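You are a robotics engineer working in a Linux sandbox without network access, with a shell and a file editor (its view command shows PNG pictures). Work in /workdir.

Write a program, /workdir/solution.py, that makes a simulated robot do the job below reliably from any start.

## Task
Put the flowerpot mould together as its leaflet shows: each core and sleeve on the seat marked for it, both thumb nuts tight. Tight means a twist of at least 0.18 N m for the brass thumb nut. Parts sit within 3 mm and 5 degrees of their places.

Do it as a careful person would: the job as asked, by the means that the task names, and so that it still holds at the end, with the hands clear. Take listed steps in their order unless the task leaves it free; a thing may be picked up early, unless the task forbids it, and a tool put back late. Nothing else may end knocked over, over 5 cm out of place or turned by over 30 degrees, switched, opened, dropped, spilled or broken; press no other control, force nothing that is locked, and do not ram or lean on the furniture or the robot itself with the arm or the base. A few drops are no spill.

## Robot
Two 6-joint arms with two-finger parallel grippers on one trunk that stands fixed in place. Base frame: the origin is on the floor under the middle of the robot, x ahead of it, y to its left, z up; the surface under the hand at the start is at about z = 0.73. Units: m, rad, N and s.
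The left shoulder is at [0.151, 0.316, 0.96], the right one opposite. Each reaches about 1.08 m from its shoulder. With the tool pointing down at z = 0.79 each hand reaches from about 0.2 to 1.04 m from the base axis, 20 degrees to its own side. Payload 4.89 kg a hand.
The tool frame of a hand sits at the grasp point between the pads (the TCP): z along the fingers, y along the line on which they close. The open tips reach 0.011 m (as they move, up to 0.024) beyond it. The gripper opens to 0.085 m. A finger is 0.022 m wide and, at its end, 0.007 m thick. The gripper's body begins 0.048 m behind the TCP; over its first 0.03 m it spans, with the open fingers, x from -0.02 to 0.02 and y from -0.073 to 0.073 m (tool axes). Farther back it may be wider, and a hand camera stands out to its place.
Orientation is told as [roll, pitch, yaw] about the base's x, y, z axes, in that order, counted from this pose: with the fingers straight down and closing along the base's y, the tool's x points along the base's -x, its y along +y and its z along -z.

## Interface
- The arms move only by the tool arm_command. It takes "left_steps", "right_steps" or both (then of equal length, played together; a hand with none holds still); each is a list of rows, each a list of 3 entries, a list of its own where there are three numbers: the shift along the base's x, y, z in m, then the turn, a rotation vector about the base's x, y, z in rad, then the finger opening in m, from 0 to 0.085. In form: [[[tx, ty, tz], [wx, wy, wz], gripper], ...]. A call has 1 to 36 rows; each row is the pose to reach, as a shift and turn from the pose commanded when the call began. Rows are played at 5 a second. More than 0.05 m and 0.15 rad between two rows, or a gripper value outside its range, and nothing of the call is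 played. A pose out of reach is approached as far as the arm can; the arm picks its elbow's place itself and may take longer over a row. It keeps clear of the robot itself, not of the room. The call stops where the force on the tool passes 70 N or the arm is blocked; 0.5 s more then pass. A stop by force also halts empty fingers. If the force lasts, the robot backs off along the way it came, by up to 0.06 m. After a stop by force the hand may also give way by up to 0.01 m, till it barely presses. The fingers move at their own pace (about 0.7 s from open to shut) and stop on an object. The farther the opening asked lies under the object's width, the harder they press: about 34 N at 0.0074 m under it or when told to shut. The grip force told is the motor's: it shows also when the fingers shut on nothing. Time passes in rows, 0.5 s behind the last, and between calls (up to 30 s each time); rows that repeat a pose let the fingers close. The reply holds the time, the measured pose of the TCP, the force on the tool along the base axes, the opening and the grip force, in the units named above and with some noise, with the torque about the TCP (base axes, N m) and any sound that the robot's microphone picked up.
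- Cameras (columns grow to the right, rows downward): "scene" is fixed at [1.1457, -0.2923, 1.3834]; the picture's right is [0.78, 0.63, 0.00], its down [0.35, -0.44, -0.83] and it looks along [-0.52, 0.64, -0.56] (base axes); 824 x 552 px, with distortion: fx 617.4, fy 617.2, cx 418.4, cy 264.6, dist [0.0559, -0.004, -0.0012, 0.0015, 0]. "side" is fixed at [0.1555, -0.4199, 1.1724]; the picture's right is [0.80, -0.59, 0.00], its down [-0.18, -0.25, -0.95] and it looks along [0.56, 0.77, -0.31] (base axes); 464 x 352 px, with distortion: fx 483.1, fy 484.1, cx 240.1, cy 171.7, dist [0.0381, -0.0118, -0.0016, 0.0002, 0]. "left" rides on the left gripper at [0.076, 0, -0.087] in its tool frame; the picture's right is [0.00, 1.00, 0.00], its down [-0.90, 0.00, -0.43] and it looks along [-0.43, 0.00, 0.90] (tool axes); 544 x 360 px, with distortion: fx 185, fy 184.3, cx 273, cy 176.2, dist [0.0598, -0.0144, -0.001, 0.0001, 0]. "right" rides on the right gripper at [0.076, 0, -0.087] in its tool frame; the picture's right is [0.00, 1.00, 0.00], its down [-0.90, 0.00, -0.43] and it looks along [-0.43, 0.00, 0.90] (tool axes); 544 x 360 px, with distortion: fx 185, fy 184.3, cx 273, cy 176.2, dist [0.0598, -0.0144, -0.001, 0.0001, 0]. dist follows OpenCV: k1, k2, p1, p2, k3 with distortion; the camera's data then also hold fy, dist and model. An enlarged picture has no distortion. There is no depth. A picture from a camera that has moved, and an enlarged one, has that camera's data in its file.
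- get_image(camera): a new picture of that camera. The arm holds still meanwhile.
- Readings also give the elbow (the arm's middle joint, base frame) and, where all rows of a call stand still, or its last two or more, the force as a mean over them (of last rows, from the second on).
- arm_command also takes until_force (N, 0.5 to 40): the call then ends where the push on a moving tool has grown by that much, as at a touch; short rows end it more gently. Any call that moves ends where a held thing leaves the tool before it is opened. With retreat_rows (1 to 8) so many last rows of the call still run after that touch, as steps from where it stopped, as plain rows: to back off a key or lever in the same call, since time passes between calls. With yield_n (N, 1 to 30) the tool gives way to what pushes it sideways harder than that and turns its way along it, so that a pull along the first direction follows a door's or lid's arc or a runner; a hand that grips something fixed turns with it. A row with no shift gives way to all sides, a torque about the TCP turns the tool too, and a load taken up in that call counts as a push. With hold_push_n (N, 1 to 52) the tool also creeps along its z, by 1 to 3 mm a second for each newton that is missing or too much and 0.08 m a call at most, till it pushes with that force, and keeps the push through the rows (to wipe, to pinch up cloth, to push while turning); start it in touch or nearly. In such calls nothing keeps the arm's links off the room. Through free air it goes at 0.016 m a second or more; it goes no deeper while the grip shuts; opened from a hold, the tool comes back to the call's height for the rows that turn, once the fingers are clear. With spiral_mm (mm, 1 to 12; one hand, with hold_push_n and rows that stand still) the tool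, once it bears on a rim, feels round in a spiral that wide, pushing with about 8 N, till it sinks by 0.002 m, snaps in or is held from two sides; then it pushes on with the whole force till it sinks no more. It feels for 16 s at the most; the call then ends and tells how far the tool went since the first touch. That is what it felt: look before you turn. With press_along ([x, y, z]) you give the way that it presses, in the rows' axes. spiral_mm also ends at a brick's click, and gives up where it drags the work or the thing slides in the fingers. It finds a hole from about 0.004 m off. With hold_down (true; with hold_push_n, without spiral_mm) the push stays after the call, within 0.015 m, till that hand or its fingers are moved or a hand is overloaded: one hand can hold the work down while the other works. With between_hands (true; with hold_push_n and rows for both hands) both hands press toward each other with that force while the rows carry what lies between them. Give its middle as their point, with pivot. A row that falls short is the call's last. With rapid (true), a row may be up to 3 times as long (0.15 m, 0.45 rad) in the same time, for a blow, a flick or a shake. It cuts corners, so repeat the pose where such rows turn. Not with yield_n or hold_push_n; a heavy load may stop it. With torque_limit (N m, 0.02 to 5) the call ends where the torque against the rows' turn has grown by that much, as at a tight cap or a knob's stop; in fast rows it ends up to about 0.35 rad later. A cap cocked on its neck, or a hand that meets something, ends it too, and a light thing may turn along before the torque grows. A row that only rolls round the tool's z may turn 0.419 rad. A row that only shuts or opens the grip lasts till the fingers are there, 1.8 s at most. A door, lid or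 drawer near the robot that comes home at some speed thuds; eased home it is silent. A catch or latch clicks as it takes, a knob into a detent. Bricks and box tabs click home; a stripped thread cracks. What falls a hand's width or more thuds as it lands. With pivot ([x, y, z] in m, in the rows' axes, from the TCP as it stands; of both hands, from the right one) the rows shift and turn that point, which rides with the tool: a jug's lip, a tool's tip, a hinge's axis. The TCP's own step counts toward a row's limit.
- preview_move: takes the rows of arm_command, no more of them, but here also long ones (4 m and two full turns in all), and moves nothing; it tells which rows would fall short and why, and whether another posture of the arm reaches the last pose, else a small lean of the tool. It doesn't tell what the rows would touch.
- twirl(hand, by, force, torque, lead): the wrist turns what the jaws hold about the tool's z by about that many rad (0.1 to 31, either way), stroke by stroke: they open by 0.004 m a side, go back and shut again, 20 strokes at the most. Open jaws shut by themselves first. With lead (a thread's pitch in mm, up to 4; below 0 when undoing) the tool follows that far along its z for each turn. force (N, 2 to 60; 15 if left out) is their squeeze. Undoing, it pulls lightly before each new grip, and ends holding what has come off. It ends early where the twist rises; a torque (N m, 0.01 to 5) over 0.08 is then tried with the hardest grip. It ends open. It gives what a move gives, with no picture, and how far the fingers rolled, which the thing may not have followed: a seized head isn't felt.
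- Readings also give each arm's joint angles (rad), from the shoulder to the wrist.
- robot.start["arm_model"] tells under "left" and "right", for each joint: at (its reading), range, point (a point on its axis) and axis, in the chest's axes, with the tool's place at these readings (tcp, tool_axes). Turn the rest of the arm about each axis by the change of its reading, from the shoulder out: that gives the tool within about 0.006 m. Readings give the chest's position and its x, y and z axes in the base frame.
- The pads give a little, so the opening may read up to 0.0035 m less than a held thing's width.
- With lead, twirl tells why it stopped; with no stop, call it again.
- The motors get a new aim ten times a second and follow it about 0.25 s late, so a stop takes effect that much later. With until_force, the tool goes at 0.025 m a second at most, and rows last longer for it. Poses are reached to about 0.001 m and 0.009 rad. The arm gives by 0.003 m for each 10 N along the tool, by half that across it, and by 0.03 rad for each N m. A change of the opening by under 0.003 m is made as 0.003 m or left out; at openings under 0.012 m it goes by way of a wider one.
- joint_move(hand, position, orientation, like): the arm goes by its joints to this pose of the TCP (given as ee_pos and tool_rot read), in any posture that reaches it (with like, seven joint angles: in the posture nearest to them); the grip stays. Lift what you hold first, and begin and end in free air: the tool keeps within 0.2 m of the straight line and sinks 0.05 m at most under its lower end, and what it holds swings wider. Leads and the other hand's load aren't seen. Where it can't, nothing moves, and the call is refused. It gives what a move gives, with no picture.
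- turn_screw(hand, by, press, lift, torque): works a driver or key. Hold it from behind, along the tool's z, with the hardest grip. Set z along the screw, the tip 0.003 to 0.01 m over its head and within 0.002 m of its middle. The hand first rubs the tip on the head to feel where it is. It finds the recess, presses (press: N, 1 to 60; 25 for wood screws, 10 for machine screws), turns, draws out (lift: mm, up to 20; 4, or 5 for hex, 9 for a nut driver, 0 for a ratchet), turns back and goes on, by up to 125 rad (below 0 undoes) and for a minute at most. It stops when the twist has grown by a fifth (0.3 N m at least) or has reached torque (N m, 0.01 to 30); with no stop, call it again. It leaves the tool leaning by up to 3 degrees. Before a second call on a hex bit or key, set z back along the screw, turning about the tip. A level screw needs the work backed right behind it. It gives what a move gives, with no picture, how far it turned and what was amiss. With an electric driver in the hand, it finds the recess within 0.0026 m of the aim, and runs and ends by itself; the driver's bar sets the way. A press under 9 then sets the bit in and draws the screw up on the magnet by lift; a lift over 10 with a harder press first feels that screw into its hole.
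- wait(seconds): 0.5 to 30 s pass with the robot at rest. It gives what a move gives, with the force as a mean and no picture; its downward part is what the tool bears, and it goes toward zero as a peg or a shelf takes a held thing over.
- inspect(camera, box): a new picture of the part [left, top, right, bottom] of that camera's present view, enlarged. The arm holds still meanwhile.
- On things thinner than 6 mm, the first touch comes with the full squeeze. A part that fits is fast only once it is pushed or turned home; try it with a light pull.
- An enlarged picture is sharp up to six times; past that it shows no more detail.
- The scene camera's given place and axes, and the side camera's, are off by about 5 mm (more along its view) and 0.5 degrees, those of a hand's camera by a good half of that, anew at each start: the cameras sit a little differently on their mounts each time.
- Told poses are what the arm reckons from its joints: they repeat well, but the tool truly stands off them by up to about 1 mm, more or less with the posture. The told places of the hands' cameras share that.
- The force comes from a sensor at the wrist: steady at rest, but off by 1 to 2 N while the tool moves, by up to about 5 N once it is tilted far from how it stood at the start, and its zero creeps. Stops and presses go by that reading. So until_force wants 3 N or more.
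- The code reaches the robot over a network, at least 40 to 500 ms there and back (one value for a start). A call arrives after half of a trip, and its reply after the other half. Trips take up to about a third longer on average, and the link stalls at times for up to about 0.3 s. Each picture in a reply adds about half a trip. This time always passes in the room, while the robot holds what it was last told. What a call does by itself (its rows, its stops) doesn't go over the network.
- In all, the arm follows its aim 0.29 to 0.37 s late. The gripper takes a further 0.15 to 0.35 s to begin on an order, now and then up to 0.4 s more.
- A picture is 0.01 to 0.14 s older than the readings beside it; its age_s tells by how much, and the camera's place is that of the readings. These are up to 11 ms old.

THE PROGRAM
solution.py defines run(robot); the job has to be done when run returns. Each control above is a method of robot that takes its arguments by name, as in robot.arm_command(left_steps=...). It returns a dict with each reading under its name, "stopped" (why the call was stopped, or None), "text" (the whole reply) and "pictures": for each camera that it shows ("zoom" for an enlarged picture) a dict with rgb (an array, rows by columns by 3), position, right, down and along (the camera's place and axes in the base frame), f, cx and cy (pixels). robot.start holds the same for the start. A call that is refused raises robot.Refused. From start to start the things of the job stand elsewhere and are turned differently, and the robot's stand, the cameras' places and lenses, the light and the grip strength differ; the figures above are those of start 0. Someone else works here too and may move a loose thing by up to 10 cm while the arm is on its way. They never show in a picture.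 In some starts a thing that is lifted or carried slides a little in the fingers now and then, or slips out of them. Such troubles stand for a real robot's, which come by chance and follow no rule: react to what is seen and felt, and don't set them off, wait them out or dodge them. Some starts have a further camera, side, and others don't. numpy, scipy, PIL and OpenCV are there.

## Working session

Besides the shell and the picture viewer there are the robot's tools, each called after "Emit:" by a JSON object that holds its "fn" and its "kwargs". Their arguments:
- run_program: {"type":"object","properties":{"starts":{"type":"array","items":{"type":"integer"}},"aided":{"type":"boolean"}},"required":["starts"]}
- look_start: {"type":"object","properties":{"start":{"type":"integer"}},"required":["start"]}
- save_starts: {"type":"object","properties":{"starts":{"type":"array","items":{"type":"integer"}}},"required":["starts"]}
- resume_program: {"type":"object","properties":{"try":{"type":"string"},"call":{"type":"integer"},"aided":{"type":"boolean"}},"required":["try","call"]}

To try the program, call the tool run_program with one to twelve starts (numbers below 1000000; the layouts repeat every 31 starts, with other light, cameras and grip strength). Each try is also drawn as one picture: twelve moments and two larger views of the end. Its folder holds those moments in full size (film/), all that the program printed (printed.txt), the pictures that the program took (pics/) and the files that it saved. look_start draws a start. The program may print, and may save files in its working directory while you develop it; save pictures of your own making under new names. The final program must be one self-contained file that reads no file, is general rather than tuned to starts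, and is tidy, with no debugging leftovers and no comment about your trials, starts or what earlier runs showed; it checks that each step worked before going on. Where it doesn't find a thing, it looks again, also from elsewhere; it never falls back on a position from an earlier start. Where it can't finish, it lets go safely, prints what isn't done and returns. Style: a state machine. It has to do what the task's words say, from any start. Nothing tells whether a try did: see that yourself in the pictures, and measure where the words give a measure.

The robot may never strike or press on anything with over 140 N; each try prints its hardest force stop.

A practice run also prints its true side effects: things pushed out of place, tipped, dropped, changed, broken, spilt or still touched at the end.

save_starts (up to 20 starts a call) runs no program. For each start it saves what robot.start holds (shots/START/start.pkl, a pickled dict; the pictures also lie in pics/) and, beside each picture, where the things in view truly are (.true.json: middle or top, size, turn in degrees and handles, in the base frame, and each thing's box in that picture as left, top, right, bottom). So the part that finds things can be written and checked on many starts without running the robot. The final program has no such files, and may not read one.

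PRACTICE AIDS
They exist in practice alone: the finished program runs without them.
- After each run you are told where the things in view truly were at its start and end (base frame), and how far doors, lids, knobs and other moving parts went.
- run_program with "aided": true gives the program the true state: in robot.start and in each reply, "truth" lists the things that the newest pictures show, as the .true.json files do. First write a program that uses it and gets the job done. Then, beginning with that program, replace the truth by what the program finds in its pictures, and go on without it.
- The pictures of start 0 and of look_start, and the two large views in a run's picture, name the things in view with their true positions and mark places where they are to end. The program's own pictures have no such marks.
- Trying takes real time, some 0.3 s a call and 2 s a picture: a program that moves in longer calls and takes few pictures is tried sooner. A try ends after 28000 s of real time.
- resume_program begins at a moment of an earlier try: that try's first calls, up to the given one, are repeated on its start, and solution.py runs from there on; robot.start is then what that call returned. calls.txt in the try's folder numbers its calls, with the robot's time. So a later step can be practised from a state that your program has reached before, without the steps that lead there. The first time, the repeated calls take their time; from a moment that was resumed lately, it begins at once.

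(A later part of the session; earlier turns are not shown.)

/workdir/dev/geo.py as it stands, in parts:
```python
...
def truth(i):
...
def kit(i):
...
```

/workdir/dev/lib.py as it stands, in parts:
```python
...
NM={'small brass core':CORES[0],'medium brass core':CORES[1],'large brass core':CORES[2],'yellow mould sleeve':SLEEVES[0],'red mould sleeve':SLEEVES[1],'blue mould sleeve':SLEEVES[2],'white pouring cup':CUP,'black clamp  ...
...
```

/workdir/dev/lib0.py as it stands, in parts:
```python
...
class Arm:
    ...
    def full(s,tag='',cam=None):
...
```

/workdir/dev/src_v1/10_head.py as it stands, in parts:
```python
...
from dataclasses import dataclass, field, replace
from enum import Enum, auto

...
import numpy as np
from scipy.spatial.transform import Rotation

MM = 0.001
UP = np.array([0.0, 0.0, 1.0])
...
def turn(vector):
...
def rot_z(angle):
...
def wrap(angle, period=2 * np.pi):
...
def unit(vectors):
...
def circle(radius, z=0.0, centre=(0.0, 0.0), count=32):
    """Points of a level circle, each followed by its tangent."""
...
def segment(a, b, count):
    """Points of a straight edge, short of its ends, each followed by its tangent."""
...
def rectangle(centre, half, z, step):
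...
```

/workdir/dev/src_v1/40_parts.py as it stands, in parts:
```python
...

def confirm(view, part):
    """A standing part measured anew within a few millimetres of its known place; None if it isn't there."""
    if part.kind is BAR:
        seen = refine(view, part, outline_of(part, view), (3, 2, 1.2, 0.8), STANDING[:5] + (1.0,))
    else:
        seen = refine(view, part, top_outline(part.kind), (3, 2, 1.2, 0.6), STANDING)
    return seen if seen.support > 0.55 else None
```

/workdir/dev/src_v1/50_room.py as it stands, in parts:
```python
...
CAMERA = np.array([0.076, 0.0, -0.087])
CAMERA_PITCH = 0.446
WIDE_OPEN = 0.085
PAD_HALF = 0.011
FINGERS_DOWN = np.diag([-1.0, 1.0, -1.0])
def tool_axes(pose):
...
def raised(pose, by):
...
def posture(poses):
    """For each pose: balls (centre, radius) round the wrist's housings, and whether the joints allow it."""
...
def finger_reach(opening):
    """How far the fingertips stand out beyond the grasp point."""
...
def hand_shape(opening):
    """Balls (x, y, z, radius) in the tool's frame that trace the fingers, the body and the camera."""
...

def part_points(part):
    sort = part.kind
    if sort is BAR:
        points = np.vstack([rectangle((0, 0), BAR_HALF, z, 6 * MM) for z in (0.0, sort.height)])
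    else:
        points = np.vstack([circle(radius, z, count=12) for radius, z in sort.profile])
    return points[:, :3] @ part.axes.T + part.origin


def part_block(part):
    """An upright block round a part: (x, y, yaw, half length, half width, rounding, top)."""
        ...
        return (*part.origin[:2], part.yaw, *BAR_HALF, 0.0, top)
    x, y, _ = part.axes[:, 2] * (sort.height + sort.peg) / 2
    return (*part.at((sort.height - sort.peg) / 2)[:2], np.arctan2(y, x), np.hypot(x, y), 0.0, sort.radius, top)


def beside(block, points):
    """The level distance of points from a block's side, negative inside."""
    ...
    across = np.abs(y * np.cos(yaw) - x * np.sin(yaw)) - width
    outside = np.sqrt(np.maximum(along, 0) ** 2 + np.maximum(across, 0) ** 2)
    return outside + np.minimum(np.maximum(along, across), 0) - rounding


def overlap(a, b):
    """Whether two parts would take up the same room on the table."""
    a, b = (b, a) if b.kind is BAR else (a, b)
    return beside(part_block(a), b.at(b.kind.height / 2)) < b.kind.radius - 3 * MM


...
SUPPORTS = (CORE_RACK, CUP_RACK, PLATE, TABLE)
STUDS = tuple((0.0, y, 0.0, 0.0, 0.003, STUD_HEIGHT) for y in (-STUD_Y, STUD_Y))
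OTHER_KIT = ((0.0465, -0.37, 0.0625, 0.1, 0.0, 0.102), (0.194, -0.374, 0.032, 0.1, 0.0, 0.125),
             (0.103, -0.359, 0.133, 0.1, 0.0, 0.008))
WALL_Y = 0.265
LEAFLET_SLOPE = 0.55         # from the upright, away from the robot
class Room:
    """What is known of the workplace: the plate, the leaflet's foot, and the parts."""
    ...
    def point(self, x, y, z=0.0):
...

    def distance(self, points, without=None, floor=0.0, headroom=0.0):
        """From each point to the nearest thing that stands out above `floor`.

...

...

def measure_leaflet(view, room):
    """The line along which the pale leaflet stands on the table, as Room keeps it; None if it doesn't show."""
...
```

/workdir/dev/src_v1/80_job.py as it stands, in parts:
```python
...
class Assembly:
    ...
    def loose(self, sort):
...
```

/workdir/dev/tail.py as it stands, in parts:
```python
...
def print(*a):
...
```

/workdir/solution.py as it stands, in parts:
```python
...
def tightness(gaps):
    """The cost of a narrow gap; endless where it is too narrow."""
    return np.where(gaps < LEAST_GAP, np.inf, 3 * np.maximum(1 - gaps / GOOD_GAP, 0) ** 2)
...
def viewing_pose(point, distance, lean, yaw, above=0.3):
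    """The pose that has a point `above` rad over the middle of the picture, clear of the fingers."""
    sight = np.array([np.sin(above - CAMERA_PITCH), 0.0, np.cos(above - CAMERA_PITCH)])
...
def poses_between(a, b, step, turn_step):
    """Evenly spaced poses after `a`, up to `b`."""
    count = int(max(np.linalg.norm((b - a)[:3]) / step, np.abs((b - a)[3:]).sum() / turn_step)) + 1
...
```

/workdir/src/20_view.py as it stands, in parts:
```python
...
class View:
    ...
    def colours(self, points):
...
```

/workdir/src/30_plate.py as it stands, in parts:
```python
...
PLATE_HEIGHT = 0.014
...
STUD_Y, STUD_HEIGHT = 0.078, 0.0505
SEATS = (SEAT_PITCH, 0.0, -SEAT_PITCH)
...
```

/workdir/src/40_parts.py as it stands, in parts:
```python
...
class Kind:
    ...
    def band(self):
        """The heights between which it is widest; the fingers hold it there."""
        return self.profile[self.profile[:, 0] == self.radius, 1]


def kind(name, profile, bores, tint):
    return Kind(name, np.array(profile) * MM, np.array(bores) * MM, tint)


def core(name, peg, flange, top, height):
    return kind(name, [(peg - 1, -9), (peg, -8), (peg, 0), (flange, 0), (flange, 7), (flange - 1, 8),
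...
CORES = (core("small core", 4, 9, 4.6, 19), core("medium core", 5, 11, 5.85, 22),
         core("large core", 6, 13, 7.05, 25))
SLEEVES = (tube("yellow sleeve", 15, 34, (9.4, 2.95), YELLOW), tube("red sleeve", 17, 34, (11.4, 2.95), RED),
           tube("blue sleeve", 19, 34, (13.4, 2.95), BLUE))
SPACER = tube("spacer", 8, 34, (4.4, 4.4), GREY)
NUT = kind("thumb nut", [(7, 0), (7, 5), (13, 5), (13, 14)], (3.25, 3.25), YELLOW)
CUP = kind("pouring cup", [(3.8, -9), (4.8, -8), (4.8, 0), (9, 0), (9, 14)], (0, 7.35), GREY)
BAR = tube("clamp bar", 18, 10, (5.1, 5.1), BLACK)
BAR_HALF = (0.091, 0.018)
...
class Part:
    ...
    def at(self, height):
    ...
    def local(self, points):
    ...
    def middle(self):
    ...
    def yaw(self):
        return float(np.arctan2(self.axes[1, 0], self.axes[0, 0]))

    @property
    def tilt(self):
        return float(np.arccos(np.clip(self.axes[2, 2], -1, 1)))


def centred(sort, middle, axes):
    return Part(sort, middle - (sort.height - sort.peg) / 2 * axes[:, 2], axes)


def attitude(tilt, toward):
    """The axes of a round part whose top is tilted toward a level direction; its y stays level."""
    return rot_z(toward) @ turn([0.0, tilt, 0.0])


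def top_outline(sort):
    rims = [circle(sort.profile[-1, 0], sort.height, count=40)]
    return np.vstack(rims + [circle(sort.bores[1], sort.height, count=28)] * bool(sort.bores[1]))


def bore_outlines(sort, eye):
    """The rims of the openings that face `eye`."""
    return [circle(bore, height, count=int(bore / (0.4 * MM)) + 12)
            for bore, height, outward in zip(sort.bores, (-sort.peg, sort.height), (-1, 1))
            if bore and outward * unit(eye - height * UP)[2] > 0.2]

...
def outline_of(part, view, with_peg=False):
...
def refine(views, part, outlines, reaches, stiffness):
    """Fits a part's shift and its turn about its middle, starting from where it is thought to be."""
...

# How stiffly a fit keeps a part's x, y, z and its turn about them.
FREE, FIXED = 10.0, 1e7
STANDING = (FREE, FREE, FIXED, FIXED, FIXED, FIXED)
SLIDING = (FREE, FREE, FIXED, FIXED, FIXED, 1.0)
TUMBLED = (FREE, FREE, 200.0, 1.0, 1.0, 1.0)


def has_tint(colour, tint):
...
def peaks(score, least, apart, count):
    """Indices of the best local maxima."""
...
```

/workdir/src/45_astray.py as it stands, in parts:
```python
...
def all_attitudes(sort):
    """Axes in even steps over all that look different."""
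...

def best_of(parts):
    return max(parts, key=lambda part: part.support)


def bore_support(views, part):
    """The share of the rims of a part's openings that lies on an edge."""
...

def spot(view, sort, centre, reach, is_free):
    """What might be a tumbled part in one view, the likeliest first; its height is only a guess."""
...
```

```bash
cd /workdir && python3 - <<'E'
p='src/40_parts.py'; s=open(p).read()
s=s.replace('''        return float(np.arctan2(self.axes[1, 0], self.axes[0, 0]))
''','''        return float(np.arctan2(-self.axes[0, 1], self.axes[1, 1]))
''')
s=s.replace('''        return float(np.arccos(np.clip(self.axes[2, 2], -1, 1)))

''','''        return float(np.arccos(np.clip(self.axes[2, 2], -1, 1)))

    @property
    def upright(self):
        return self.tilt < 0.01

    @property
    def span(self):
        """Its least and its greatest y."""
        radii, heights = self.kind.profile.T
        along = self.axes[1, 2]
        return self.origin[1] + np.array([np.min(heights * along - radii * np.sqrt(1 - along ** 2)),
                                          np.max(heights * along + radii * np.sqrt(1 - along ** 2))])

    @property
    def width(self):
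        return float(np.ptp(self.span))

    def end_for_end(self):
        return Part(self.kind, self.at(self.kind.band.sum()), self.axes @ turn([0.0, np.pi, 0.0]), self.support)

''')
s=s.replace('''        along = self.axes[1, 2]
''','''        along = np.clip(self.axes[1, 2], -1, 1)
''')
s=s.replace('''        return self.profile[self.profile[:, 0] == self.radius, 1]
''','''        return self.profile[self.profile[:, 0] == self.radius, 1]

    @property
    def lying_tilt(self):
        """The tilt at which it lies on its side: a core rests on its flange and its tip."""
        radius, height = self.profile[-2]
        return np.pi / 2 + np.arctan2(self.radius - radius, max(height - self.band[1], MM))
''')
s=s.replace('''TUMBLED = (FREE, FREE, 200.0, 1.0, 1.0, 1.0)
''','''NEARBY = (4000.0, 4000.0, 4000.0, FIXED, FIXED, 30.0)
TUMBLED = (FREE, FREE, 200.0, 1.0, 1.0, 1.0)
''')
s+='''

def confirm(view, part):
    """A part measured anew within a few millimetres of its known place; None if it isn't there."""
    if not part.upright:
        outline, stiffness, least = outline_of(part, view, True), NEARBY, 0.35
    elif part.kind is BAR:
        outline, stiffness, least = outline_of(part, view), SLIDING, 0.55
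    else:
        outline, stiffness, least = top_outline(part.kind), STANDING, 0.55
    seen = best_of([refine([view], part, [outline], reaches, stiffness) for reaches in ((3, 2, 1.2, 0.6), (1.2, 0.8, 0.6))])
    return seen if seen.support > least else None
'''
s=s.replace('''# How stiffly a fit''','''def best_of(parts):
    return max(parts, key=lambda part: part.support)


# How stiffly a fit''')
open(p,'w').write(s)

p='src/45_astray.py'; s=open(p).read()
s=s.replace('''def best_of(parts):
    return max(parts, key=lambda part: part.support)


''','')
i=s.index('def spot(')
s=s[:i]+'''def spot(view, sort, centre, reach, has_room):
    """What might be a part of this kind in one view; the height of each is only a guess."""
    attitudes = all_attitudes(sort)
    spots, scores = search([view], sort, centre, reach, 0.0, attitudes)
    tint = has_tint(view.colours(spots[:, :, 0]), sort.tint).astype(np.float32)
    score = (scores.max(0)[..., 0] + 0.3 * cv2.blur(tint, (9, 9))) * has_room(spots[:, :, 0])
    found = []
    for i, j in peaks(score, 0.4, 5, 5):
        near = np.s_[max(i - 4, 0):i + 5, max(j - 4, 0):j + 5]
        part = best_of([polish([view], guess)
                        for guess in guesses(sort, spots[near], scores[(slice(None), *near)], attitudes, 8)])
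        found.append(replace(centred(sort, cast(view, part.middle, centre[2]), part.axes),
                             support=part.support * colour_share(view, part)))
    return found


def measure(views, lead, has_room):
    """The pose of a part near `lead` as several views have it."""
    sort, attitudes = lead.kind, all_attitudes(lead.kind)
    if sort is BAR:
        attitudes = [rot_z(lead.yaw + yaw) @ turn([0.0, pitch, 0.0]) @ turn([roll, 0.0, 0.0])
                     for yaw in np.linspace(-0.06, 0.06, 5) for pitch in np.linspace(-0.36, 0.36, 13)
                     for roll in (-0.5, 0.0, 0.5)]
    spots, scores = search(views, sort, lead.middle, 0.016, 0.03, attitudes)
    part = best_of([polish(views, guess) for guess in guesses(sort, spots, scores * has_room(spots), attitudes, 8)])
    nudges = np.vstack([np.eye(3), -np.eye(3)]) * 1.2 * MM
    for _ in range(2):
        part = best_of([part] + [polish(views, replace(part, origin=part.origin + nudge), [(0.8, 0.6, 0.6)])
                                 for nudge in nudges])
    if sort is NUT or sort in SLEEVES:
        part = max(part, polish(views, part.end_for_end(), [(0.8, 0.6)]), key=lambda each: bore_support(views, each))
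    part.support *= np.max([colour_share(view, part) for view in views])
    return part


def squared(part):
    """A measured part with its y level, and exactly upright or upside down if it is nearly so."""
    if part.kind is SPACER and part.tilt > np.pi / 2:
        part = part.end_for_end()
    tilt, toward = part.tilt, np.arctan2(part.axes[1, 2], part.axes[0, 2])
    if part.kind is BAR:
        axes = part.axes if abs(part.axes[2, 0]) > 0.02 or tilt > 0.06 else rot_z(part.yaw)
    else:
        axes = attitude(tilt, toward) if np.sin(tilt) > 0.07 else attitude(np.pi * round(tilt / np.pi), 0.0)
    return replace(centred(part.kind, part.middle, axes), support=part.support)
'''
open(p,'w').write(s)

p='src/50_room.py'; s=open(p).read()
s=s.replace('''        points = np.vstack([rectangle((0, 0), BAR_HALF, z, 6 * MM) for z in (0.0, sort.height)])
''','''        points = np.vstack([rectangle((0, 0), BAR_HALF, z, 6 * MM) for z in (0.0, sort.height)]
                           + [segment((-BAR_HALF[0], 0, 0), (BAR_HALF[0], 0, 0), 24)])
''')
s=s.replace('''        points = np.vstack([circle(radius, z, count=12) for radius, z in sort.profile])
    return points[:, :3] @ part.axes.T + part.origin
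''','''        points = np.vstack([circle(radius, z, count=12) for radius, z in sort.profile])[:, :3] @ rot_z(np.pi / 12)
    return points[:, :3] @ part.axes.T + part.origin


def lowest(part):
    return part_points(part)[:, 2].min()
''')
s=s.replace('''    x, y, _ = part.axes[:, 2] * (sort.height + sort.peg) / 2
    return (*part.at((sort.height - sort.peg) / 2)[:2], np.arctan2(y, x), np.hypot(x, y), 0.0, sort.radius, top)
''','''    x, y, z = part.axes[:, 2]
    length, rounding = np.hypot(x, y) * (sort.height + sort.peg) / 2, abs(z) * sort.radius
    return (*part.middle[:2], np.arctan2(y, x), length, sort.radius - rounding, rounding, top)
''')
s=s.replace('''    return beside(part_block(a), b.at(b.kind.height / 2)) < b.kind.radius - 3 * MM''','''    return beside(part_block(a), b.middle) < b.kind.radius - 3 * MM''')
old=s[s.index('    def distance(self'):s.index('def measure_leaflet')]
new='''    def place(self, fixture):
        x, y, *size, top = fixture
        return (*self.point(x, y)[:2], self.yaw, *size, self.origin[2] + top)

    def blocks(self, without=None):
        return ([self.place(fixture) for fixture in SUPPORTS + STUDS + OTHER_KIT]
                + [part_block(part) for part in self.parts if part is not without])

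    def from_walls(self, points):
        """The distance of points from the wall and the leaflet, whichever is nearer."""
        x, y, z = np.moveaxis(self.local(points), -1, 0)
        before = (self.leaflet[0] + self.leaflet[1] * y - x) / np.hypot(1.0, self.leaflet[1])
        return np.minimum(WALL_Y - y, before * np.cos(LEAFLET_SLOPE) + (z + PLATE_HEIGHT) * np.sin(LEAFLET_SLOPE))

    def gaps(self, points, radii=0.0, floor=0.0, without=None):
        """From each ball to the nearest thing; mere points may come close to what is no higher than `floor`."""
        least = self.from_walls(points)
        for block in self.blocks(without):
            counted = np.broadcast_to((radii > 0) | (block[-1] > floor + 2 * MM), least.shape)
            least[counted] = np.minimum(least[counted], outside(block, points[counted]))
        return least - radii

    def clearance(self, poses, shape, floor=0.0, without=None):
        """For each pose: the gap between the robot and the room, negative where it can't be taken."""
        points, radii, allowed = robot_balls(poses, shape)
        return np.where(allowed, self.gaps(points, radii, floor, without).min(1), -1.0)

    def lift_needed(self, poses, shape, margin):
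        """For each pose: how far it must rise to pass over all that comes within `margin` of the robot."""
        points, radii, _ = robot_balls(poses, shape)
        ground = np.max([np.where(beside(block, points) < radii + margin, block[-1], 0.0)
                         for block in self.blocks()], 0)
        return np.max(ground + radii - points[..., 2], 1)

    def solids(self, sort):
        """The blocks that a part of this kind can't be in; it may well be round a stud or a core."""
        return ([self.place(fixture) for fixture in SUPPORTS + OTHER_KIT]
                + [part_block(part) for part in self.parts if not (sort in SLEEVES and part.kind in CORES)])

    def has_room(self, sort, points):
        """Whether the middle of a resting part can be at each point: clear of all, but not far above it."""
        gap = np.min([outside(block, points) for block in self.solids(sort)], 0)
        return (gap > 1 * MM) & (gap < (0.05 if sort is BAR else 0.026)) & (self.from_walls(points) > 4 * MM)

    def rested(self, part):
        """A measured part set down exactly on what is under it; None if it can't be where it was measured."""
        body = np.linspace(part.at(3 * MM), part.at(part.kind.height - 3 * MM), 5)
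        if min(outside(block, body).min() for block in self.solids(part.kind)) < 0.5 * MM:
            return None
        ground = self.place(self.support(part.middle))[-1]
        for foot in [lowest(part)] + [part.origin[2]] * part.upright:
            if abs(foot - ground) < 2.5 * MM:
                return replace(part, origin=part.origin + (ground - foot) * UP)
        return part if self.gaps(part_points(part)).min() < 3 * MM else None


'''
s=s.replace(old,new)
s=s.replace('''def overlap(a, b):''','''def outside(block, points):
    return np.maximum(beside(block, points), points[..., 2] - block[-1])


def overlap(a, b):''')
s=s.replace('''    outside = np.sqrt(np.maximum(along, 0) ** 2 + np.maximum(across, 0) ** 2)
    return outside + np.minimum''','''    beyond = np.sqrt(np.maximum(along, 0) ** 2 + np.maximum(across, 0) ** 2)
    return beyond + np.minimum''')
s=s.replace('''def part_points(part):''','''def robot_balls(poses, shape):
    """For each pose: the centres of the balls round hand and wrist; their radii; whether the joints allow it."""
    centres, radii, allowed = posture(poses)
    points = poses[:, None, :3] + shape[:, :3] @ tool_axes(poses).transpose(0, 2, 1)
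    return np.concatenate([points, centres], 1), np.append(shape[:, 3], radii), allowed


def part_points(part):''')
open(p,'w').write(s)
E
cat > src/60_plan.py <<'E'


# ---------------------------------------------------------------- planning
# A grip is a part as it lies in the tool's frame.

LEANS = np.concatenate([np.arange(-10, 0) * 0.08, np.arange(14) * 0.084])
TURNS = np.arange(24) * np.pi / 12
GRIP_PLAY = (0.016, 0.009)       # how much wider than a part the fingers come down over it
RELEASE_PLAY = 0.008
TIP_GAP = 1.5 * MM               # between the fingertips and what a part rests on
DEEPEST = 5 * MM                 # how far the fingertips reach past the middle of a part's band
LEAST_GAP, GOOD_GAP = 2.5 * MM, 10 * MM
HEADROOM = 0.012


@dataclass
class Grasp:
    pose: np.ndarray
    opening: float
    grip: Part
    rest: float              # the tilt at which the part is to be set aside; None if it goes to its seat


def in_tool(part, pose):
    axes = tool_axes(pose)
    return replace(part, origin=axes.T @ (part.origin - pose[:3]), axes=axes.T @ part.axes)


def in_base(grip, pose):
    axes = tool_axes(pose)
    return replace(grip, origin=axes @ grip.origin + pose[:3], axes=axes @ grip.axes)


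def loaded_shape(grip, opening):
    return np.vstack([hand_shape(opening), np.pad(part_points(grip), ((0, 0), (0, 1)))])


def poses_for(grip, middle, axes, turns):
    """The poses that give a gripped part this middle and these axes, turned about the upright by each of `turns`."""
    roll, lean, yaw = Rotation.from_matrix(axes @ grip.axes.T @ FINGERS_DOWN).as_euler("xyz")
    poses = np.array([(0.0, 0.0, 0.0, roll, lean, wrap(yaw + each)) for each in turns])
    poses[:, :3] = middle - tool_axes(poses) @ grip.middle
    return poses


def tightness(gaps):
    """The cost of a narrow gap; endless where it is too narrow."""
    return np.where(gaps < LEAST_GAP, np.inf, 3 * np.maximum(1 - gaps / GOOD_GAP, 0) ** 2)


def plan_setting(room, grip, seat, now, without=None):
    """The best pose for putting a gripped part on its seat, and its cost."""
    sort = grip.kind
    seated = Part(sort, seat, rot_z(room.yaw + np.pi / 2))
    poses = poses_for(grip, seated.middle, seated.axes, (0.0, np.pi) if sort is BAR else TURNS)
    costs = (tightness(room.clearance(poses, hand_shape(grip.width + RELEASE_PLAY), seat[2], without))
             + 0.15 * np.abs(poses[:, 5] - now[5]) + 0.3 * np.abs(np.cos(poses[:, 5] - room.yaw)))
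    return poses[np.argmin(costs)], costs.min()


def turning_poses(spot, yaws):
    """Where the hand needs room to turn over a part that lies on `spot` with its top toward each of `yaws`."""
    return np.array([(*(spot + rot_z(yaw) @ (0.018, 0.0, 0.024)), 0.0, LEANS[-1], wrap(yaw)) for yaw in yaws])


def plan_parking(room, grip, tilt, now, without=None):
    """The best pose for resting a gripped part at a tilt on a free spot of the table, and its cost."""
    sort, axes = grip.kind, attitude(tilt, room.yaw)
    spots = np.array([room.point(x, y, -PLATE_HEIGHT)
                      for x in np.arange(-0.22, 0.22, 0.02) for y in np.arange(-0.2, 0.21, 0.02)])
    free = room.gaps(spots, floor=room.table, without=without)
    costs = 3 * np.linalg.norm((spots - now[:3])[:, :2], axis=1) + 30 * np.maximum(0.06 - free, 0)
    costs[free < sort.radius + GOOD_GAP] = np.inf
    rise = -lowest(centred(sort, np.zeros(3), axes)) * UP
    shape, best, least = loaded_shape(grip, grip.width + RELEASE_PLAY), None, np.inf
    for k in np.argsort(costs)[:120]:
        if costs[k] + 0.4 >= least:
            break
        poses = poses_for(grip, spots[k] + rise, axes, TURNS)
        total = (costs[k] + 0.1 * np.abs(poses[:, 5] - now[5])
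                 + tightness(room.clearance(poses, shape, room.table, without)))
        if tilt:
            total += tightness(room.clearance(turning_poses(spots[k], room.yaw + TURNS),
                                              hand_shape(2 * sort.radius + GRIP_PLAY[0]), room.table, without) - 2 * MM)
        if total.min() < least:
            best, least = poses[np.argmin(total)], total.min()
    return best, least


def pad_grips(sort, axes, floors, offset):
    """Ways to hold a part that has these axes in the tool's frame, each after its cost.

    The fingertips stay above the `floors`, planes given as (normal, height) in the part's frame.
    """
    if abs(axes[1, 2]) > 0.5:
        hold, line = (sort.height - sort.peg) / 2 * UP, 3 * MM * axes[:, 1]
    else:
        hold, line = np.array([offset, 0.0, sort.band.mean()]), np.ptp(sort.band) / 2 * axes[:, 2]
    grip = Part(sort, np.zeros(3), axes)
    x = np.arange(-8, 9) * 1.5 * MM
    depth = np.full(len(x), DEEPEST)
    for normal, height in floors:
        up = axes @ normal
        sunk = x * up[0] + PAD_HALF * abs(up[0]) + (grip.width / 2 + 0.015) * abs(up[1])
        depth = np.minimum(depth, (hold @ normal - height - TIP_GAP - sunk) / -up[2])
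    x, depth = np.tile(x, 2), np.append(depth, depth - 3 * MM)
    along = np.linspace(-1, 1, 15)[:, None]
    covered = 2 * np.linalg.norm(line) * np.mean(np.clip((PAD_HALF - np.abs(x + along * line[0])) / (5 * MM), 0, 1)
                                                 * np.clip((depth - along * line[2]) / (2 * MM), 0, 1), 0)
    costs = np.where(covered > 1.5 * MM, 3 * MM / (covered + 1e-9) + 20 * np.abs(x) - 20 * depth, np.inf)
    origins = np.stack([x, 0 * x, finger_reach(grip.width) - depth], 1) - axes @ hold
    origins[:, 1] = -grip.span.mean()
    best = np.argmin(costs)
    return [(costs[k] + 0.7 * (k != best), replace(grip, origin=origins[k]))
            for k in range(len(x)) if np.isfinite(costs[k]) and (k - best) % 17 in (0, 2, 15, 4, 13)]


def strain(lean):
    return abs(lean) + 0.5 * lean ** 2


def possible_grips(part, floor):
    """All ways to hold a part as (cost, grip, rest); the nearer that brings it to its seat, the cheaper."""
    sort, options = part.kind, []
    sides = [0.0] if part.upright and sort is not BAR else [0.0, np.pi]
    if sort is not BAR and abs(part.axes[2, 2]) < 0.45:
        sides += [np.pi / 2, -np.pi / 2]
    offsets = (0.0, 0.025, -0.025, 0.05, -0.05, 0.065, -0.065) if sort is BAR else (0.0,)
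    for side, lean in product(sides, LEANS):
        frame = part.axes if sort is BAR else rot_z(part.yaw)
        axes = (frame @ tool_axes([0, 0, 0, 0, lean, side])).T @ part.axes
        rests = {None: 0.0, 0.0: 3.0}
        if abs(axes[1, 2]) > 0.5:
            rests = {part.tilt: 13.0}
        elif sort is not BAR and not part.upright:
            rests.update({sort.lying_tilt: 12.0, np.pi: 24.0})
        for (rest, cost), offset in product(rests.items(), offsets):
            resting = Part(sort, np.zeros(3), attitude(rest or 0.0, 0.0))
            up = axes @ resting.axes[2]
            next_lean = np.arctan2(up[0], -up[2])
            unfit = rest is None and (abs(offset) > 0.035 or (sort is NUT and abs(next_lean) > 0.05))
            if LEANS[0] - 0.01 < next_lean < LEANS[-1] + 0.01 and not unfit:
                floors = [(part.axes[2], floor - part.origin[2]),
                          (resting.axes[2], 0.0 if rest is None else lowest(resting))]
                cost += strain(lean) + strain(next_lean) + 15 * abs(offset) + 0.5 * (lean < -0.65)
                options += [(cost + more, grip, rest) for more, grip in pad_grips(sort, axes, floors, offset)]
    return options


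def plan_grasp(room, part, seat, now):
    """The best Grasp for a part, or None."""
    floor = max(lowest(part), room.place(room.support(part.middle))[-1])
    ends = [part, part.end_for_end()] if part.kind is SPACER and not part.upright else [part]
    options = sorted(((*option, end) for end in ends for option in possible_grips(end, floor)), key=lambda o: o[0])
    turns = TURNS + room.yaw - part.yaw if part.kind is not BAR and abs(part.axes[2, 2]) > 0.999 else (0.0,)
    best, least, parking = None, np.inf, {}
    for cost, grip, rest, end in options:
        if cost >= least:
            break
        poses = poses_for(grip, end.middle, end.axes, turns)
        costs = np.array([cost + 0.5 * narrow + 0.03 * np.abs(poses[:, 5] - now[5])
                          + tightness(room.clearance(poses, hand_shape(grip.width + play), floor, part))
                          for narrow, play in enumerate(GRIP_PLAY)])
        if costs.min() >= least:
            continue
        if rest is None:
            setting, more = plan_setting(room, grip, seat, poses[np.argmin(costs.min(0))], part)
            costs += more + 0.15 * (np.abs(poses[:, 5] - setting[5]) - abs(poses[np.argmin(costs.min(0)), 5] - setting[5]))
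        else:
            key = (rest, grip.axes.round(3).tobytes())
            if key not in parking:
                parking[key] = plan_parking(room, grip, rest, poses[0], part)[1]
            costs += parking[key] / 2
        if costs.min() < least:
            narrow, k = np.unravel_index(np.argmin(costs), costs.shape)
            best, least = Grasp(poses[k], grip.width + GRIP_PLAY[narrow], grip, rest), costs.min()
    return best


def viewing_pose(point, distance, lean, yaw, above=0.3):
    """The pose that has a point `above` rad over the middle of the picture, clear of the fingers."""
    sight = np.array([np.sin(above - CAMERA_PITCH), 0.0, np.cos(above - CAMERA_PITCH)])
    pose = np.array([0.0, 0.0, 0.0, 0.0, lean, yaw])
    pose[:3] = point - tool_axes(pose) @ (CAMERA + distance * sight)
    return pose


def plan_look(room, point, distance, now, slant=0.0, side=0.0):
    """A clear pose for looking at a point from above, or as near as can be at a `slant` from a `side`."""
    poses = np.array([viewing_pose(point, distance * more, lean, room.yaw + yaw) for more, lean, yaw
                      in product((1.0, 1.3), np.arange(-3, 6) * 0.15, np.arange(-3, 4) * np.pi / 4)])
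    sights = poses[:, :3] + tool_axes(poses) @ CAMERA - point
    rays = point + unit(sights)[:, None] * np.arange(0.03, 0.11, 0.01)[:, None]
    costs = (np.linalg.norm(unit(sights) - attitude(slant, side)[:, 2], axis=1)
             + 0.5 * np.linalg.norm(sights, axis=1) / distance + 0.06 * np.abs(poses[:, 5] - now[5])
             + 0.05 * np.abs(np.sin(2 * (poses[:, 5] - room.yaw)))
             + 0.5 * (room.gaps(rays, floor=point[2]).min(1) < 4 * MM))
    costs[room.clearance(poses, hand_shape(WIDE_OPEN)) < GOOD_GAP] = np.inf
    return poses[np.argmin(costs)] if np.isfinite(costs.min()) else None


def poses_between(a, b, step):
    """Evenly spaced poses after `a`, up to `b`."""
    count = int(max(np.linalg.norm((b - a)[:3]) / step, np.abs((b - a)[3:]).sum() / 0.14)) + 1
    return a + (b - a) * (np.arange(1, count + 1) / count)[:, None]


def poses_along(corners, step):
    return np.vstack([corners[0]] + [poses_between(a, b, step) for a, b in zip(corners[:-1], corners[1:])])


def plan_route(room, start, goal, shape, step, low):
    """The poses of a clear way that rises no more than it must, or None; a `low` one rather goes round things."""
    def via(position, share):
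        return np.append(position[:3], start[3:] + share * (goal - start)[3:])

    def wall_gaps(poses):
        points, radii, allowed = robot_balls(poses, shape)
        return np.where(allowed, np.min(room.from_walls(points) - radii, 1), -1.0)

    halfway, hub = (start + goal) / 2, np.append(room.point(0.03, -0.02)[:2], max(start[2], goal[2]))
    across = np.cross(UP, unit((goal - start)[:3] * (1, 1, 0)))
    ways = [[], [via(goal, 0)], [via(start, 1)], [via(hub, 0), via(hub, 1)]]
    if low:
        ways += [[via(start[:3] + share * (goal - start)[:3] + aside * across, share)]
                 for share, aside in product((0.15, 0.5, 0.85), (-0.08, -0.04, 0.04, 0.08))]
    needed = min(LEAST_GAP, wall_gaps(np.array([start, goal])).min() - 1 * MM)
    best, least = None, np.inf
    for extra, vias in product((0.0, 0.03, 0.08, 0.16), ways):
        if best is not None and (extra or not low):
            break
        corners = np.array([start, *vias, goal])
        if low:
            corners[:, 2] = min(start[2], goal[2])
        poses = poses_along(corners, step)
        heights = poses[:, 2] + np.maximum(room.lift_needed(poses, shape, step / 2) + HEADROOM, 0.0) + extra
        if low or np.any(heights > poses[:, 2]):
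            heights = maximum_filter1d(heights, 3)
            heights = np.minimum(np.maximum.accumulate(heights), np.maximum.accumulate(heights[::-1])[::-1])
        poses[:, 2] = heights
        poses = poses_along([start, *poses, goal], 1.5 * step)
        poses = poses[1:][np.abs(np.diff(poses, axis=0)).max(1) > 0.1 * MM]
        cost = np.sum(poses[:, 2] - room.table)
        if not len(poses) or (cost < least and wall_gaps(poses).min() > needed):
            best, least = poses, cost
    return best
E
sed -i 's/^from enum import Enum, auto/from enum import Enum, auto\nfrom itertools import product/; s/^from scipy.spatial.transform import Rotation/from scipy.ndimage import maximum_filter1d\nfrom scipy.spatial.transform import Rotation/' src/10_head.py
sed -i 's/    halfway, hub = (start + goal) \/ 2, np.append/    hub = np.append/' src/60_plan.py
cat > dev/t6.py <<'E'
from lib import *
from geo import truth,kit
np.set_printoptions(suppress=True,linewidth=150,precision=3)
STEPS=[(c,(0,y,0)) for c,y in zip(CORES,SEATS)][::-1]+[(c,(0,y,0)) for c,y in zip(SLEEVES,SEATS)]+[(SPACER,(0,y,0)) for y in (STUD_Y,-STUD_Y)]+[(BAR,(0,0,0.034))]+[(NUT,(0,y,0.044)) for y in (STUD_Y,-STUD_Y)]+[(CUP,(0,y,0.044)) for y in SEATS]
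ENTRY={SPACER:0.0505,BAR:0.0165,NUT:0.0065,**{s:c.height for s,c in zip(SLEEVES,CORES)}}
def layout(i):
    k=kit(i); room=Room(np.array([k[0]+0.02,k[1]-0.145,0.744,0]))
    for t in truth(i):
        if t['name'] in NM:
            s=NM[t['name']]; room.parts.append(Part(s,np.r_[t['centre'][:2],0.743 if s.peg else 0.73],rot_z(np.radians(t['yaw']) if s is BAR else 0)))
    room.leaflet=(max(0.235,max(room.local(part_points(p))[:,0].max() for p in room.parts)+0.012),0)
    return room
def handle(room,p,seat,now,verbose=False):
    "returns list of notes, ok, last pose"
    s=p.kind; out=[]
    for n in range(6):
        look=plan_look(room,p.middle,0.22,now)
        if look is None: return out+['NOLOOK'],False,now
        if plan_route(room,now,look,hand_shape(WIDE_OPEN),0.04,False) is None: return out+['NOROUTE look'],False,now
        t0=time.time(); g=plan_grasp(room,p,seat,look); dt=time.time()-t0
        if g is None: return out+[f'NONE t{dt:.0f}'],False,now
        gap=room.clearance(g.pose[None],hand_shape(g.opening),max(lowest(p),room.place(room.support(p.middle))[-1]),p)[0]
        if plan_route(room,look,raised(g.pose,0.06),hand_shape(g.opening),0.04,False) is None: return out+['NOROUTE hover'],False,now
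        room.parts.remove(p)
        sp,c=plan_setting(room,g.grip,seat,g.pose) if g.rest is None else plan_parking(room,g.grip,g.rest,g.pose)
        if sp is None: return out+['NOPARK'],False,now
        r=plan_route(room,g.pose,raised(sp,ENTRY.get(s,0.009)*(g.rest is None)+HEADROOM),loaded_shape(g.grip,g.grip.width),0.018,True)
        if r is None: return out+['NOROUTE carry'],False,now
        hmax=max(lowest(in_base(g.grip,q)) for q in r)-room.table
        if verbose or abs(g.pose[4])>0.35 or gap<0.006 or g.rest is not None or c>1 or dt>2:
            out.append(f"l{g.pose[4]:.2f}>{sp[4]:.2f} g{gap*1000:.0f} c{c:.1f} {'' if g.rest is None else 'R%.1f '%g.rest}{'E ' if abs(g.grip.axes[1,2])>.5 else ''}n{len(r)} h{hmax*1000:.0f} t{dt:.0f}")
        now=raised(sp,0.06); p=squared(in_base(g.grip,sp))
        if g.rest and abs(g.rest-np.pi)>0.1:
            p=centred(s,p.middle,attitude(s.lying_tilt,p.yaw)); p.origin[2]+=room.table-lowest(p); p=squared(p)
        room.parts.append(p)
        if g.rest is None: return out,True,now
    return out+['LOOP'],False,now
if __name__=='__main__':
  for i in (map(int,sys.argv[1:]) if sys.argv[1:] else range(31)):
    room=layout(i); loose=list(room.parts); now=np.array([0.6,0.3,0.9,0,0,0]); res=[]; t0=time.time()
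    for s,seat in STEPS:
        p=next(p for p in loose if p.kind is s); loose.remove(p)
        out,ok,now=handle(room,p,room.point(*seat),now,len(sys.argv)==2)
        if out: res.append(s.name[:8]+' '+' , '.join(out))
    print(i,round(time.time()-t0),'; '.join(res),flush=True)
E
cd dev && python3 t6.py 3 && (python3 t6.py $(seq 0 15) > a.out & python3 t6.py $(seq 16 30) > b.out; wait; cat a.out b.out)
```

```text
3 20 large co l-0.24>-0.24 g8 c0.1 n14 h44 t0; medium c l0.25>0.25 g7 c0.0 n11 h49 t0; small co l0.25>0.25 g15 c0.1 n11 h61 t0; yellow s l0.00>0.00 g17 c0.1 n7 h45 t0; red slee l0.25>0.25 g16 c0.0 n18 h48 t0; blue sle l0.00>0.00 g13 c0.0 n19 h60 t0; spacer l0.00>0.00 g11 c0.2 n7 h77 t0; spacer l0.00>0.00 g4 c0.3 n13 h77 t2; clamp ba l0.00>0.00 g70 c0.2 n12 h77 t0; thumb nu l0.59>0.59 g9 c0.3 R0.0 n8 h12 t2 , l0.42>0.42 g13 c0.0 R0.0 n1 h12 t1 , l0.42>0.42 g13 c0.0 R0.0 n1 h12 t1 , l0.42>0.42 g13 c0.0 R0.0 n1 h12 t1 , l0.42>0.42 g13 c0.0 R0.0 n1 h12 t1 , l0.42>0.42 g13 c0.0 R0.0 n1 h12 t1 , LOOP; thumb nu l0.59>0.59 g12 c0.1 R0.0 n3 h12 t1 , l0.50>0.50 g14 c0.0 R0.0 n1 h12 t1 , l0.50>0.50 g14 c0.0 R0.0 n1 h12 t1 , l0.50>0.50 g14 c0.0 R0.0 n1 h12 t1 , l0.50>0.50 g14 c0.0 R0.0 n1 h12 t1 , l0.50>0.50 g14 c0.0 R0.0 n1 h12 t1 , LOOP; pouring  l0.00>0.00 g9 c0.0 n13 h77 t0; pouring  l0.00>0.00 g9 c0.0 n11 h70 t0; pouring  l0.00>0.00 g41 c0.0 n10 h70 t0
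0 14 thumb nu l0.84>0.84 g4 c0.2 R0.0 n5 h12 t3 , l-0.56>-0.56 g11 c0.0 R0.0 n1 h12 t1 , l-0.56>-0.56 g11 c0.0 R0.0 n1 h12 t2 , l-0.56>-0.56 g11 c0.0 R0.0 n1 h12 t1 , l-0.56>-0.56 g11 c0.0 R0.0 n1 h12 t1 , l-0.56>-0.56 g11 c0.0 R0.0 n1 h12 t2 , LOOP
1 10 spacer l-0.40>-0.40 g12 c0.1 n16 h77 t2; thumb nu l-0.40>-0.40 g14 c0.3 R0.0 n7 h12 t1 , l0.42>0.42 g13 c0.0 R0.0 n1 h12 t1 , l0.42>0.42 g13 c0.0 R0.0 n1 h12 t1 , l0.42>0.42 g13 c0.0 R0.0 n1 h12 t1 , l0.42>0.42 g13 c0.0 R0.0 n1 h12 t1 , l0.42>0.42 g13 c0.0 R0.0 n1 h12 t1 , LOOP
2 5 thumb nu l0.25>0.25 g9 c0.2 R0.0 n4 h12 t0 , l0.25>0.25 g11 c0.0 R0.0 n1 h12 t0 , l0.25>0.25 g11 c0.0 R0.0 n1 h12 t0 , l0.25>0.25 g11 c0.0 R0.0 n1 h12 t0 , l0.25>0.25 g11 c0.0 R0.0 n1 h12 t0 , l0.25>0.25 g11 c0.0 R0.0 n1 h12 t0 , LOOP
3 26 spacer l0.00>0.00 g4 c0.3 n13 h77 t3; thumb nu l0.59>0.59 g9 c0.3 R0.0 n8 h12 t2 , l0.42>0.42 g13 c0.0 R0.0 n1 h12 t1 , l0.42>0.42 g13 c0.0 R0.0 n1 h12 t1 , l0.42>0.42 g13 c0.0 R0.0 n1 h12 t1 , l0.42>0.42 g13 c0.0 R0.0 n1 h12 t1 , l0.42>0.42 g13 c0.0 R0.0 n1 h12 t1 , LOOP; thumb nu l0.59>0.59 g12 c0.1 R0.0 n3 h12 t2 , l0.50>0.50 g14 c0.0 R0.0 n1 h12 t2 , l0.50>0.50 g14 c0.0 R0.0 n1 h12 t2 , l0.50>0.50 g14 c0.0 R0.0 n1 h12 t2 , l0.50>0.50 g14 c0.0 R0.0 n1 h12 t2 , l0.50>0.50 g14 c0.0 R0.0 n1 h12 t2 , LOOP
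4 5 spacer l0.00>0.00 g5 c0.2 n11 h77 t1
5 14 yellow s l0.59>0.59 g18 c0.0 n14 h61 t2; thumb nu l0.42>0.42 g14 c0.3 R0.0 n3 h12 t1 , l0.42>0.42 g10 c0.2 R0.0 n1 h12 t1 , l0.42>0.42 g10 c0.2 R0.0 n1 h12 t1 , l0.42>0.42 g10 c0.2 R0.0 n1 h12 t1 , l0.42>0.42 g10 c0.2 R0.0 n1 h12 t1 , l0.42>0.42 g10 c0.2 R0.0 n1 h12 t1 , LOOP; thumb nu l-0.64>-0.64 g12 c0.5 R0.0 n11 h25 t3
6 8 medium c l0.25>0.25 g6 c0.0 n13 h26 t0; red slee l0.42>0.42 g9 c0.0 n17 h48 t1; thumb nu l0.42>0.42 g11 c0.2 R0.0 n5 h12 t1 , l0.34>0.34 g16 c0.0 R0.0 n1 h12 t0 , l0.34>0.34 g16 c0.0 R0.0 n1 h12 t0 , l0.34>0.34 g16 c0.0 R0.0 n1 h12 t0 , l0.34>0.34 g16 c0.0 R0.0 n1 h12 t0 , l0.34>0.34 g16 c0.0 R0.0 n1 h12 t0 , LOOP
7 10 yellow s l0.59>0.59 g18 c0.0 n13 h47 t1; thumb nu l0.50>0.50 g20 c0.0 R0.0 n2 h12 t1 , l0.42>0.42 g16 c0.0 R0.0 n1 h12 t1 , l0.42>0.42 g16 c0.0 R0.0 n1 h12 t1 , l0.42>0.42 g16 c0.0 R0.0 n1 h12 t1 , l0.42>0.42 g16 c0.0 R0.0 n1 h12 t1 , l0.42>0.42 g16 c0.0 R0.0 n1 h12 t1 , LOOP
8 10 spacer l0.00>0.00 g6 c0.3 n11 h77 t1; thumb nu l0.42>0.42 g19 c0.1 R0.0 n2 h12 t1 , l0.34>0.34 g15 c0.1 R0.0 n1 h12 t1 , l0.34>0.34 g15 c0.1 R0.0 n1 h12 t1 , l0.34>0.34 g15 c0.1 R0.0 n1 h12 t1 , l0.34>0.34 g15 c0.1 R0.0 n1 h12 t0 , l0.34>0.34 g15 c0.1 R0.0 n1 h12 t0 , LOOP
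9 14 thumb nu l0.50>0.50 g13 c0.3 R0.0 n7 h12 t2 , l0.50>0.50 g14 c0.0 R0.0 n1 h12 t2 , l0.50>0.50 g14 c0.0 R0.0 n1 h12 t2 , l0.50>0.50 g14 c0.0 R0.0 n1 h12 t2 , l0.50>0.50 g14 c0.0 R0.0 n1 h12 t2 , l0.50>0.50 g14 c0.0 R0.0 n1 h12 t1 , LOOP
10 14 thumb nu l-0.48>-0.48 g12 c0.3 R0.0 n7 h12 t1; thumb nu l0.76>0.76 g9 c0.1 R0.0 n4 h12 t2 , l-0.56>-0.56 g13 c0.0 R0.0 n1 h12 t1 , l-0.56>-0.56 g13 c0.0 R0.0 n1 h12 t1 , l-0.56>-0.56 g13 c0.0 R0.0 n1 h12 t1 , l-0.56>-0.56 g13 c0.0 R0.0 n1 h12 t2 , l-0.56>-0.56 g13 c0.0 R0.0 n1 h12 t1 , LOOP
11 4 thumb nu l0.25>0.25 g10 c0.2 R0.0 n5 h12 t0 , l0.00>0.00 g5 c0.0 n15 h77 t0
12 4 red slee l0.50>0.50 g17 c0.0 n18 h60 t1; thumb nu l0.00>0.00 g6 c0.1 n21 h77 t0
13 8 yellow s l0.50>0.50 g10 c0.0 n13 h54 t1; red slee l0.50>0.50 g21 c0.0 n17 h48 t1; thumb nu l0.08>0.08 g20 c0.0 R0.0 n3 h12 t0 , l0.08>0.08 g17 c0.0 R0.0 n1 h12 t0 , l0.08>0.08 g17 c0.0 R0.0 n1 h12 t0 , l0.08>0.08 g17 c0.0 R0.0 n1 h12 t0 , l0.08>0.08 g17 c0.0 R0.0 n1 h12 t0 , l0.08>0.08 g17 c0.0 R0.0 n1 h12 t0 , LOOP
14 9 thumb nu l0.42>0.42 g11 c0.0 R0.0 n2 h12 t1 , l-0.32>-0.32 g9 c0.1 R0.0 n1 h12 t1 , l-0.32>-0.32 g9 c0.1 R0.0 n1 h12 t1 , l-0.32>-0.32 g9 c0.1 R0.0 n1 h12 t1 , l-0.32>-0.32 g9 c0.1 R0.0 n1 h12 t1 , l-0.32>-0.32 g9 c0.1 R0.0 n1 h12 t1 , LOOP
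15 8 blue sle l0.42>0.42 g13 c0.0 n20 h60 t1; thumb nu l0.17>0.17 g15 c0.0 R0.0 n2 h12 t0 , l0.17>0.17 g17 c0.0 R0.0 n1 h12 t0 , l0.17>0.17 g17 c0.0 R0.0 n1 h12 t0 , l0.17>0.17 g17 c0.0 R0.0 n1 h12 t0 , l0.17>0.17 g17 c0.0 R0.0 n1 h12 t0 , l0.17>0.17 g17 c0.0 R0.0 n1 h12 t0 , LOOP
16 4 red slee l0.42>0.42 g18 c0.0 n17 h48 t1
17 18 thumb nu l0.42>0.42 g9 c0.7 R0.0 n4 h12 t1 , l0.50>0.50 g14 c0.0 R0.0 n1 h12 t1 , l0.50>0.50 g14 c0.0 R0.0 n1 h12 t1 , l0.50>0.50 g14 c0.0 R0.0 n1 h12 t1 , l0.50>0.50 g14 c0.0 R0.0 n1 h12 t1 , l0.50>0.50 g14 c0.0 R0.0 n1 h12 t1 , LOOP; thumb nu l0.50>0.50 g7 c0.4 R0.0 n9 h12 t2 , l-0.24>-0.24 g18 c0.0 R0.0 n1 h12 t0 , l-0.24>-0.24 g18 c0.0 R0.0 n1 h12 t0 , l-0.24>-0.24 g18 c0.0 R0.0 n1 h12 t0 , l-0.24>-0.24 g18 c0.0 R0.0 n1 h12 t0 , l-0.24>-0.24 g18 c0.0 R0.0 n1 h12 t0 , LOOP
18 14 spacer l-0.48>-0.48 g7 c0.3 n15 h77 t4; thumb nu l-0.40>-0.40 g17 c0.3 R0.0 n7 h12 t1 , l0.42>0.42 g13 c0.0 R0.0 n1 h12 t1 , l0.42>0.42 g13 c0.0 R0.0 n1 h12 t1 , l0.42>0.42 g13 c0.0 R0.0 n1 h12 t1 , l0.42>0.42 g13 c0.0 R0.0 n1 h12 t1 , l0.42>0.42 g13 c0.0 R0.0 n1 h12 t1 , LOOP
19 12 red slee l0.00>0.00 g5 c0.6 n21 h48 t2; spacer l0.00>0.00 g3 c0.3 n13 h77 t3; clamp ba l0.76>0.76 g47 c0.0 n15 h77 t4
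20 7 blue sle l-0.56>-0.56 g11 c0.0 n20 h60 t2; thumb nu l0.00>0.00 g3 c0.0 n9 h77 t0
21 14 yellow s l0.59>0.59 g19 c0.0 n14 h45 t1; thumb nu l0.59>0.59 g7 c0.1 R0.0 n4 h12 t2 , l0.50>0.50 g14 c0.0 R0.0 n1 h12 t1 , l0.50>0.50 g14 c0.0 R0.0 n1 h12 t1 , l0.50>0.50 g14 c0.0 R0.0 n1 h12 t1 , l0.50>0.50 g14 c0.0 R0.0 n1 h12 t1 , l0.50>0.50 g14 c0.0 R0.0 n1 h12 t2 , LOOP; thumb nu l0.17>0.17 g9 c0.2 R0.0 n5 h12 t0
22 17 yellow s l0.50>0.50 g12 c0.0 n14 h45 t1; blue sle l0.67>0.67 g12 c0.1 n19 h60 t2; thumb nu l0.25>0.25 g15 c0.1 R0.0 n4 h12 t0; thumb nu l0.50>0.50 g8 c0.2 R0.0 n6 h12 t1 , l0.50>0.50 g17 c0.0 R0.0 n1 h12 t1 , l0.50>0.50 g17 c0.0 R0.0 n1 h12 t1 , l0.50>0.50 g17 c0.0 R0.0 n1 h12 t2 , l0.50>0.50 g17 c0.0 R0.0 n1 h12 t1 , l0.50>0.50 g17 c0.0 R0.0 n1 h12 t1 , LOOP
23 12 thumb nu l0.00>0.00 g6 c0.2 n13 h77 t0; thumb nu l0.34>0.34 g7 c0.1 R0.0 n3 h12 t2 , l-0.32>-0.32 g11 c0.0 R0.0 n1 h12 t1 , l-0.32>-0.32 g11 c0.0 R0.0 n1 h12 t1 , l-0.32>-0.32 g11 c0.0 R0.0 n1 h12 t1 , l-0.32>-0.32 g11 c0.0 R0.0 n1 h12 t0 , l-0.32>-0.32 g11 c0.0 R0.0 n1 h12 t0 , LOOP
24 12 red slee l0.59>0.59 g9 c0.0 n17 h48 t1; thumb nu l-0.24>-0.24 g16 c0.2 R0.0 n5 h12 t0; thumb nu l0.59>0.59 g10 c0.3 R0.0 n7 h12 t2 , l0.50>0.50 g17 c0.0 R0.0 n1 h12 t1 , l0.50>0.50 g17 c0.0 R0.0 n1 h12 t1 , l0.50>0.50 g17 c0.0 R0.0 n1 h12 t1 , l0.50>0.50 g17 c0.0 R0.0 n1 h12 t1 , l0.50>0.50 g17 c0.0 R0.0 n1 h12 t1 , LOOP
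25 18 clamp ba l0.00>0.00 g10 c0.4 R0.0 n12 h25 t6; thumb nu l0.42>0.42 g12 c0.3 R0.0 n3 h12 t1 , l0.50>0.50 g14 c0.0 R0.0 n1 h12 t2 , l0.50>0.50 g14 c0.0 R0.0 n1 h12 t2 , l0.50>0.50 g14 c0.0 R0.0 n1 h12 t1 , l0.50>0.50 g14 c0.0 R0.0 n1 h12 t1 , l0.50>0.50 g14 c0.0 R0.0 n1 h12 t1 , LOOP
26 9 thumb nu l0.17>0.17 g8 c0.2 R0.0 n5 h12 t0; thumb nu l0.50>0.50 g10 c0.4 R0.0 n8 h12 t1 , l-0.32>-0.32 g11 c0.0 R0.0 n1 h12 t0 , l-0.32>-0.32 g11 c0.0 R0.0 n1 h12 t0 , l-0.32>-0.32 g11 c0.0 R0.0 n1 h12 t0 , l-0.32>-0.32 g11 c0.0 R0.0 n1 h12 t0 , l-0.32>-0.32 g11 c0.0 R0.0 n1 h12 t0 , LOOP
27 16 large co l0.25>0.25 g6 c0.0 n14 h60 t0; spacer l0.08>0.08 g3 c0.2 n15 h77 t2; thumb nu l0.00>0.00 g4 c0.0 n11 h77 t0; thumb nu l0.59>0.59 g8 c0.2 R0.0 n6 h12 t2 , l-0.56>-0.56 g14 c0.0 R0.0 n1 h12 t1 , l-0.56>-0.56 g14 c0.0 R0.0 n1 h12 t1 , l-0.56>-0.56 g14 c0.0 R0.0 n1 h12 t1 , l-0.56>-0.56 g14 c0.0 R0.0 n1 h12 t2 , l-0.56>-0.56 g14 c0.0 R0.0 n1 h12 t2 , LOOP
28 11 large co l0.25>0.25 g5 c0.0 n14 h51 t0; yellow s l-0.40>-0.40 g4 c0.0 n18 h45 t3; red slee l0.42>0.42 g13 c0.0 n16 h48 t1
29 6 
30 6 yellow s l0.59>0.59 g18 c0.0 n16 h45 t2
```

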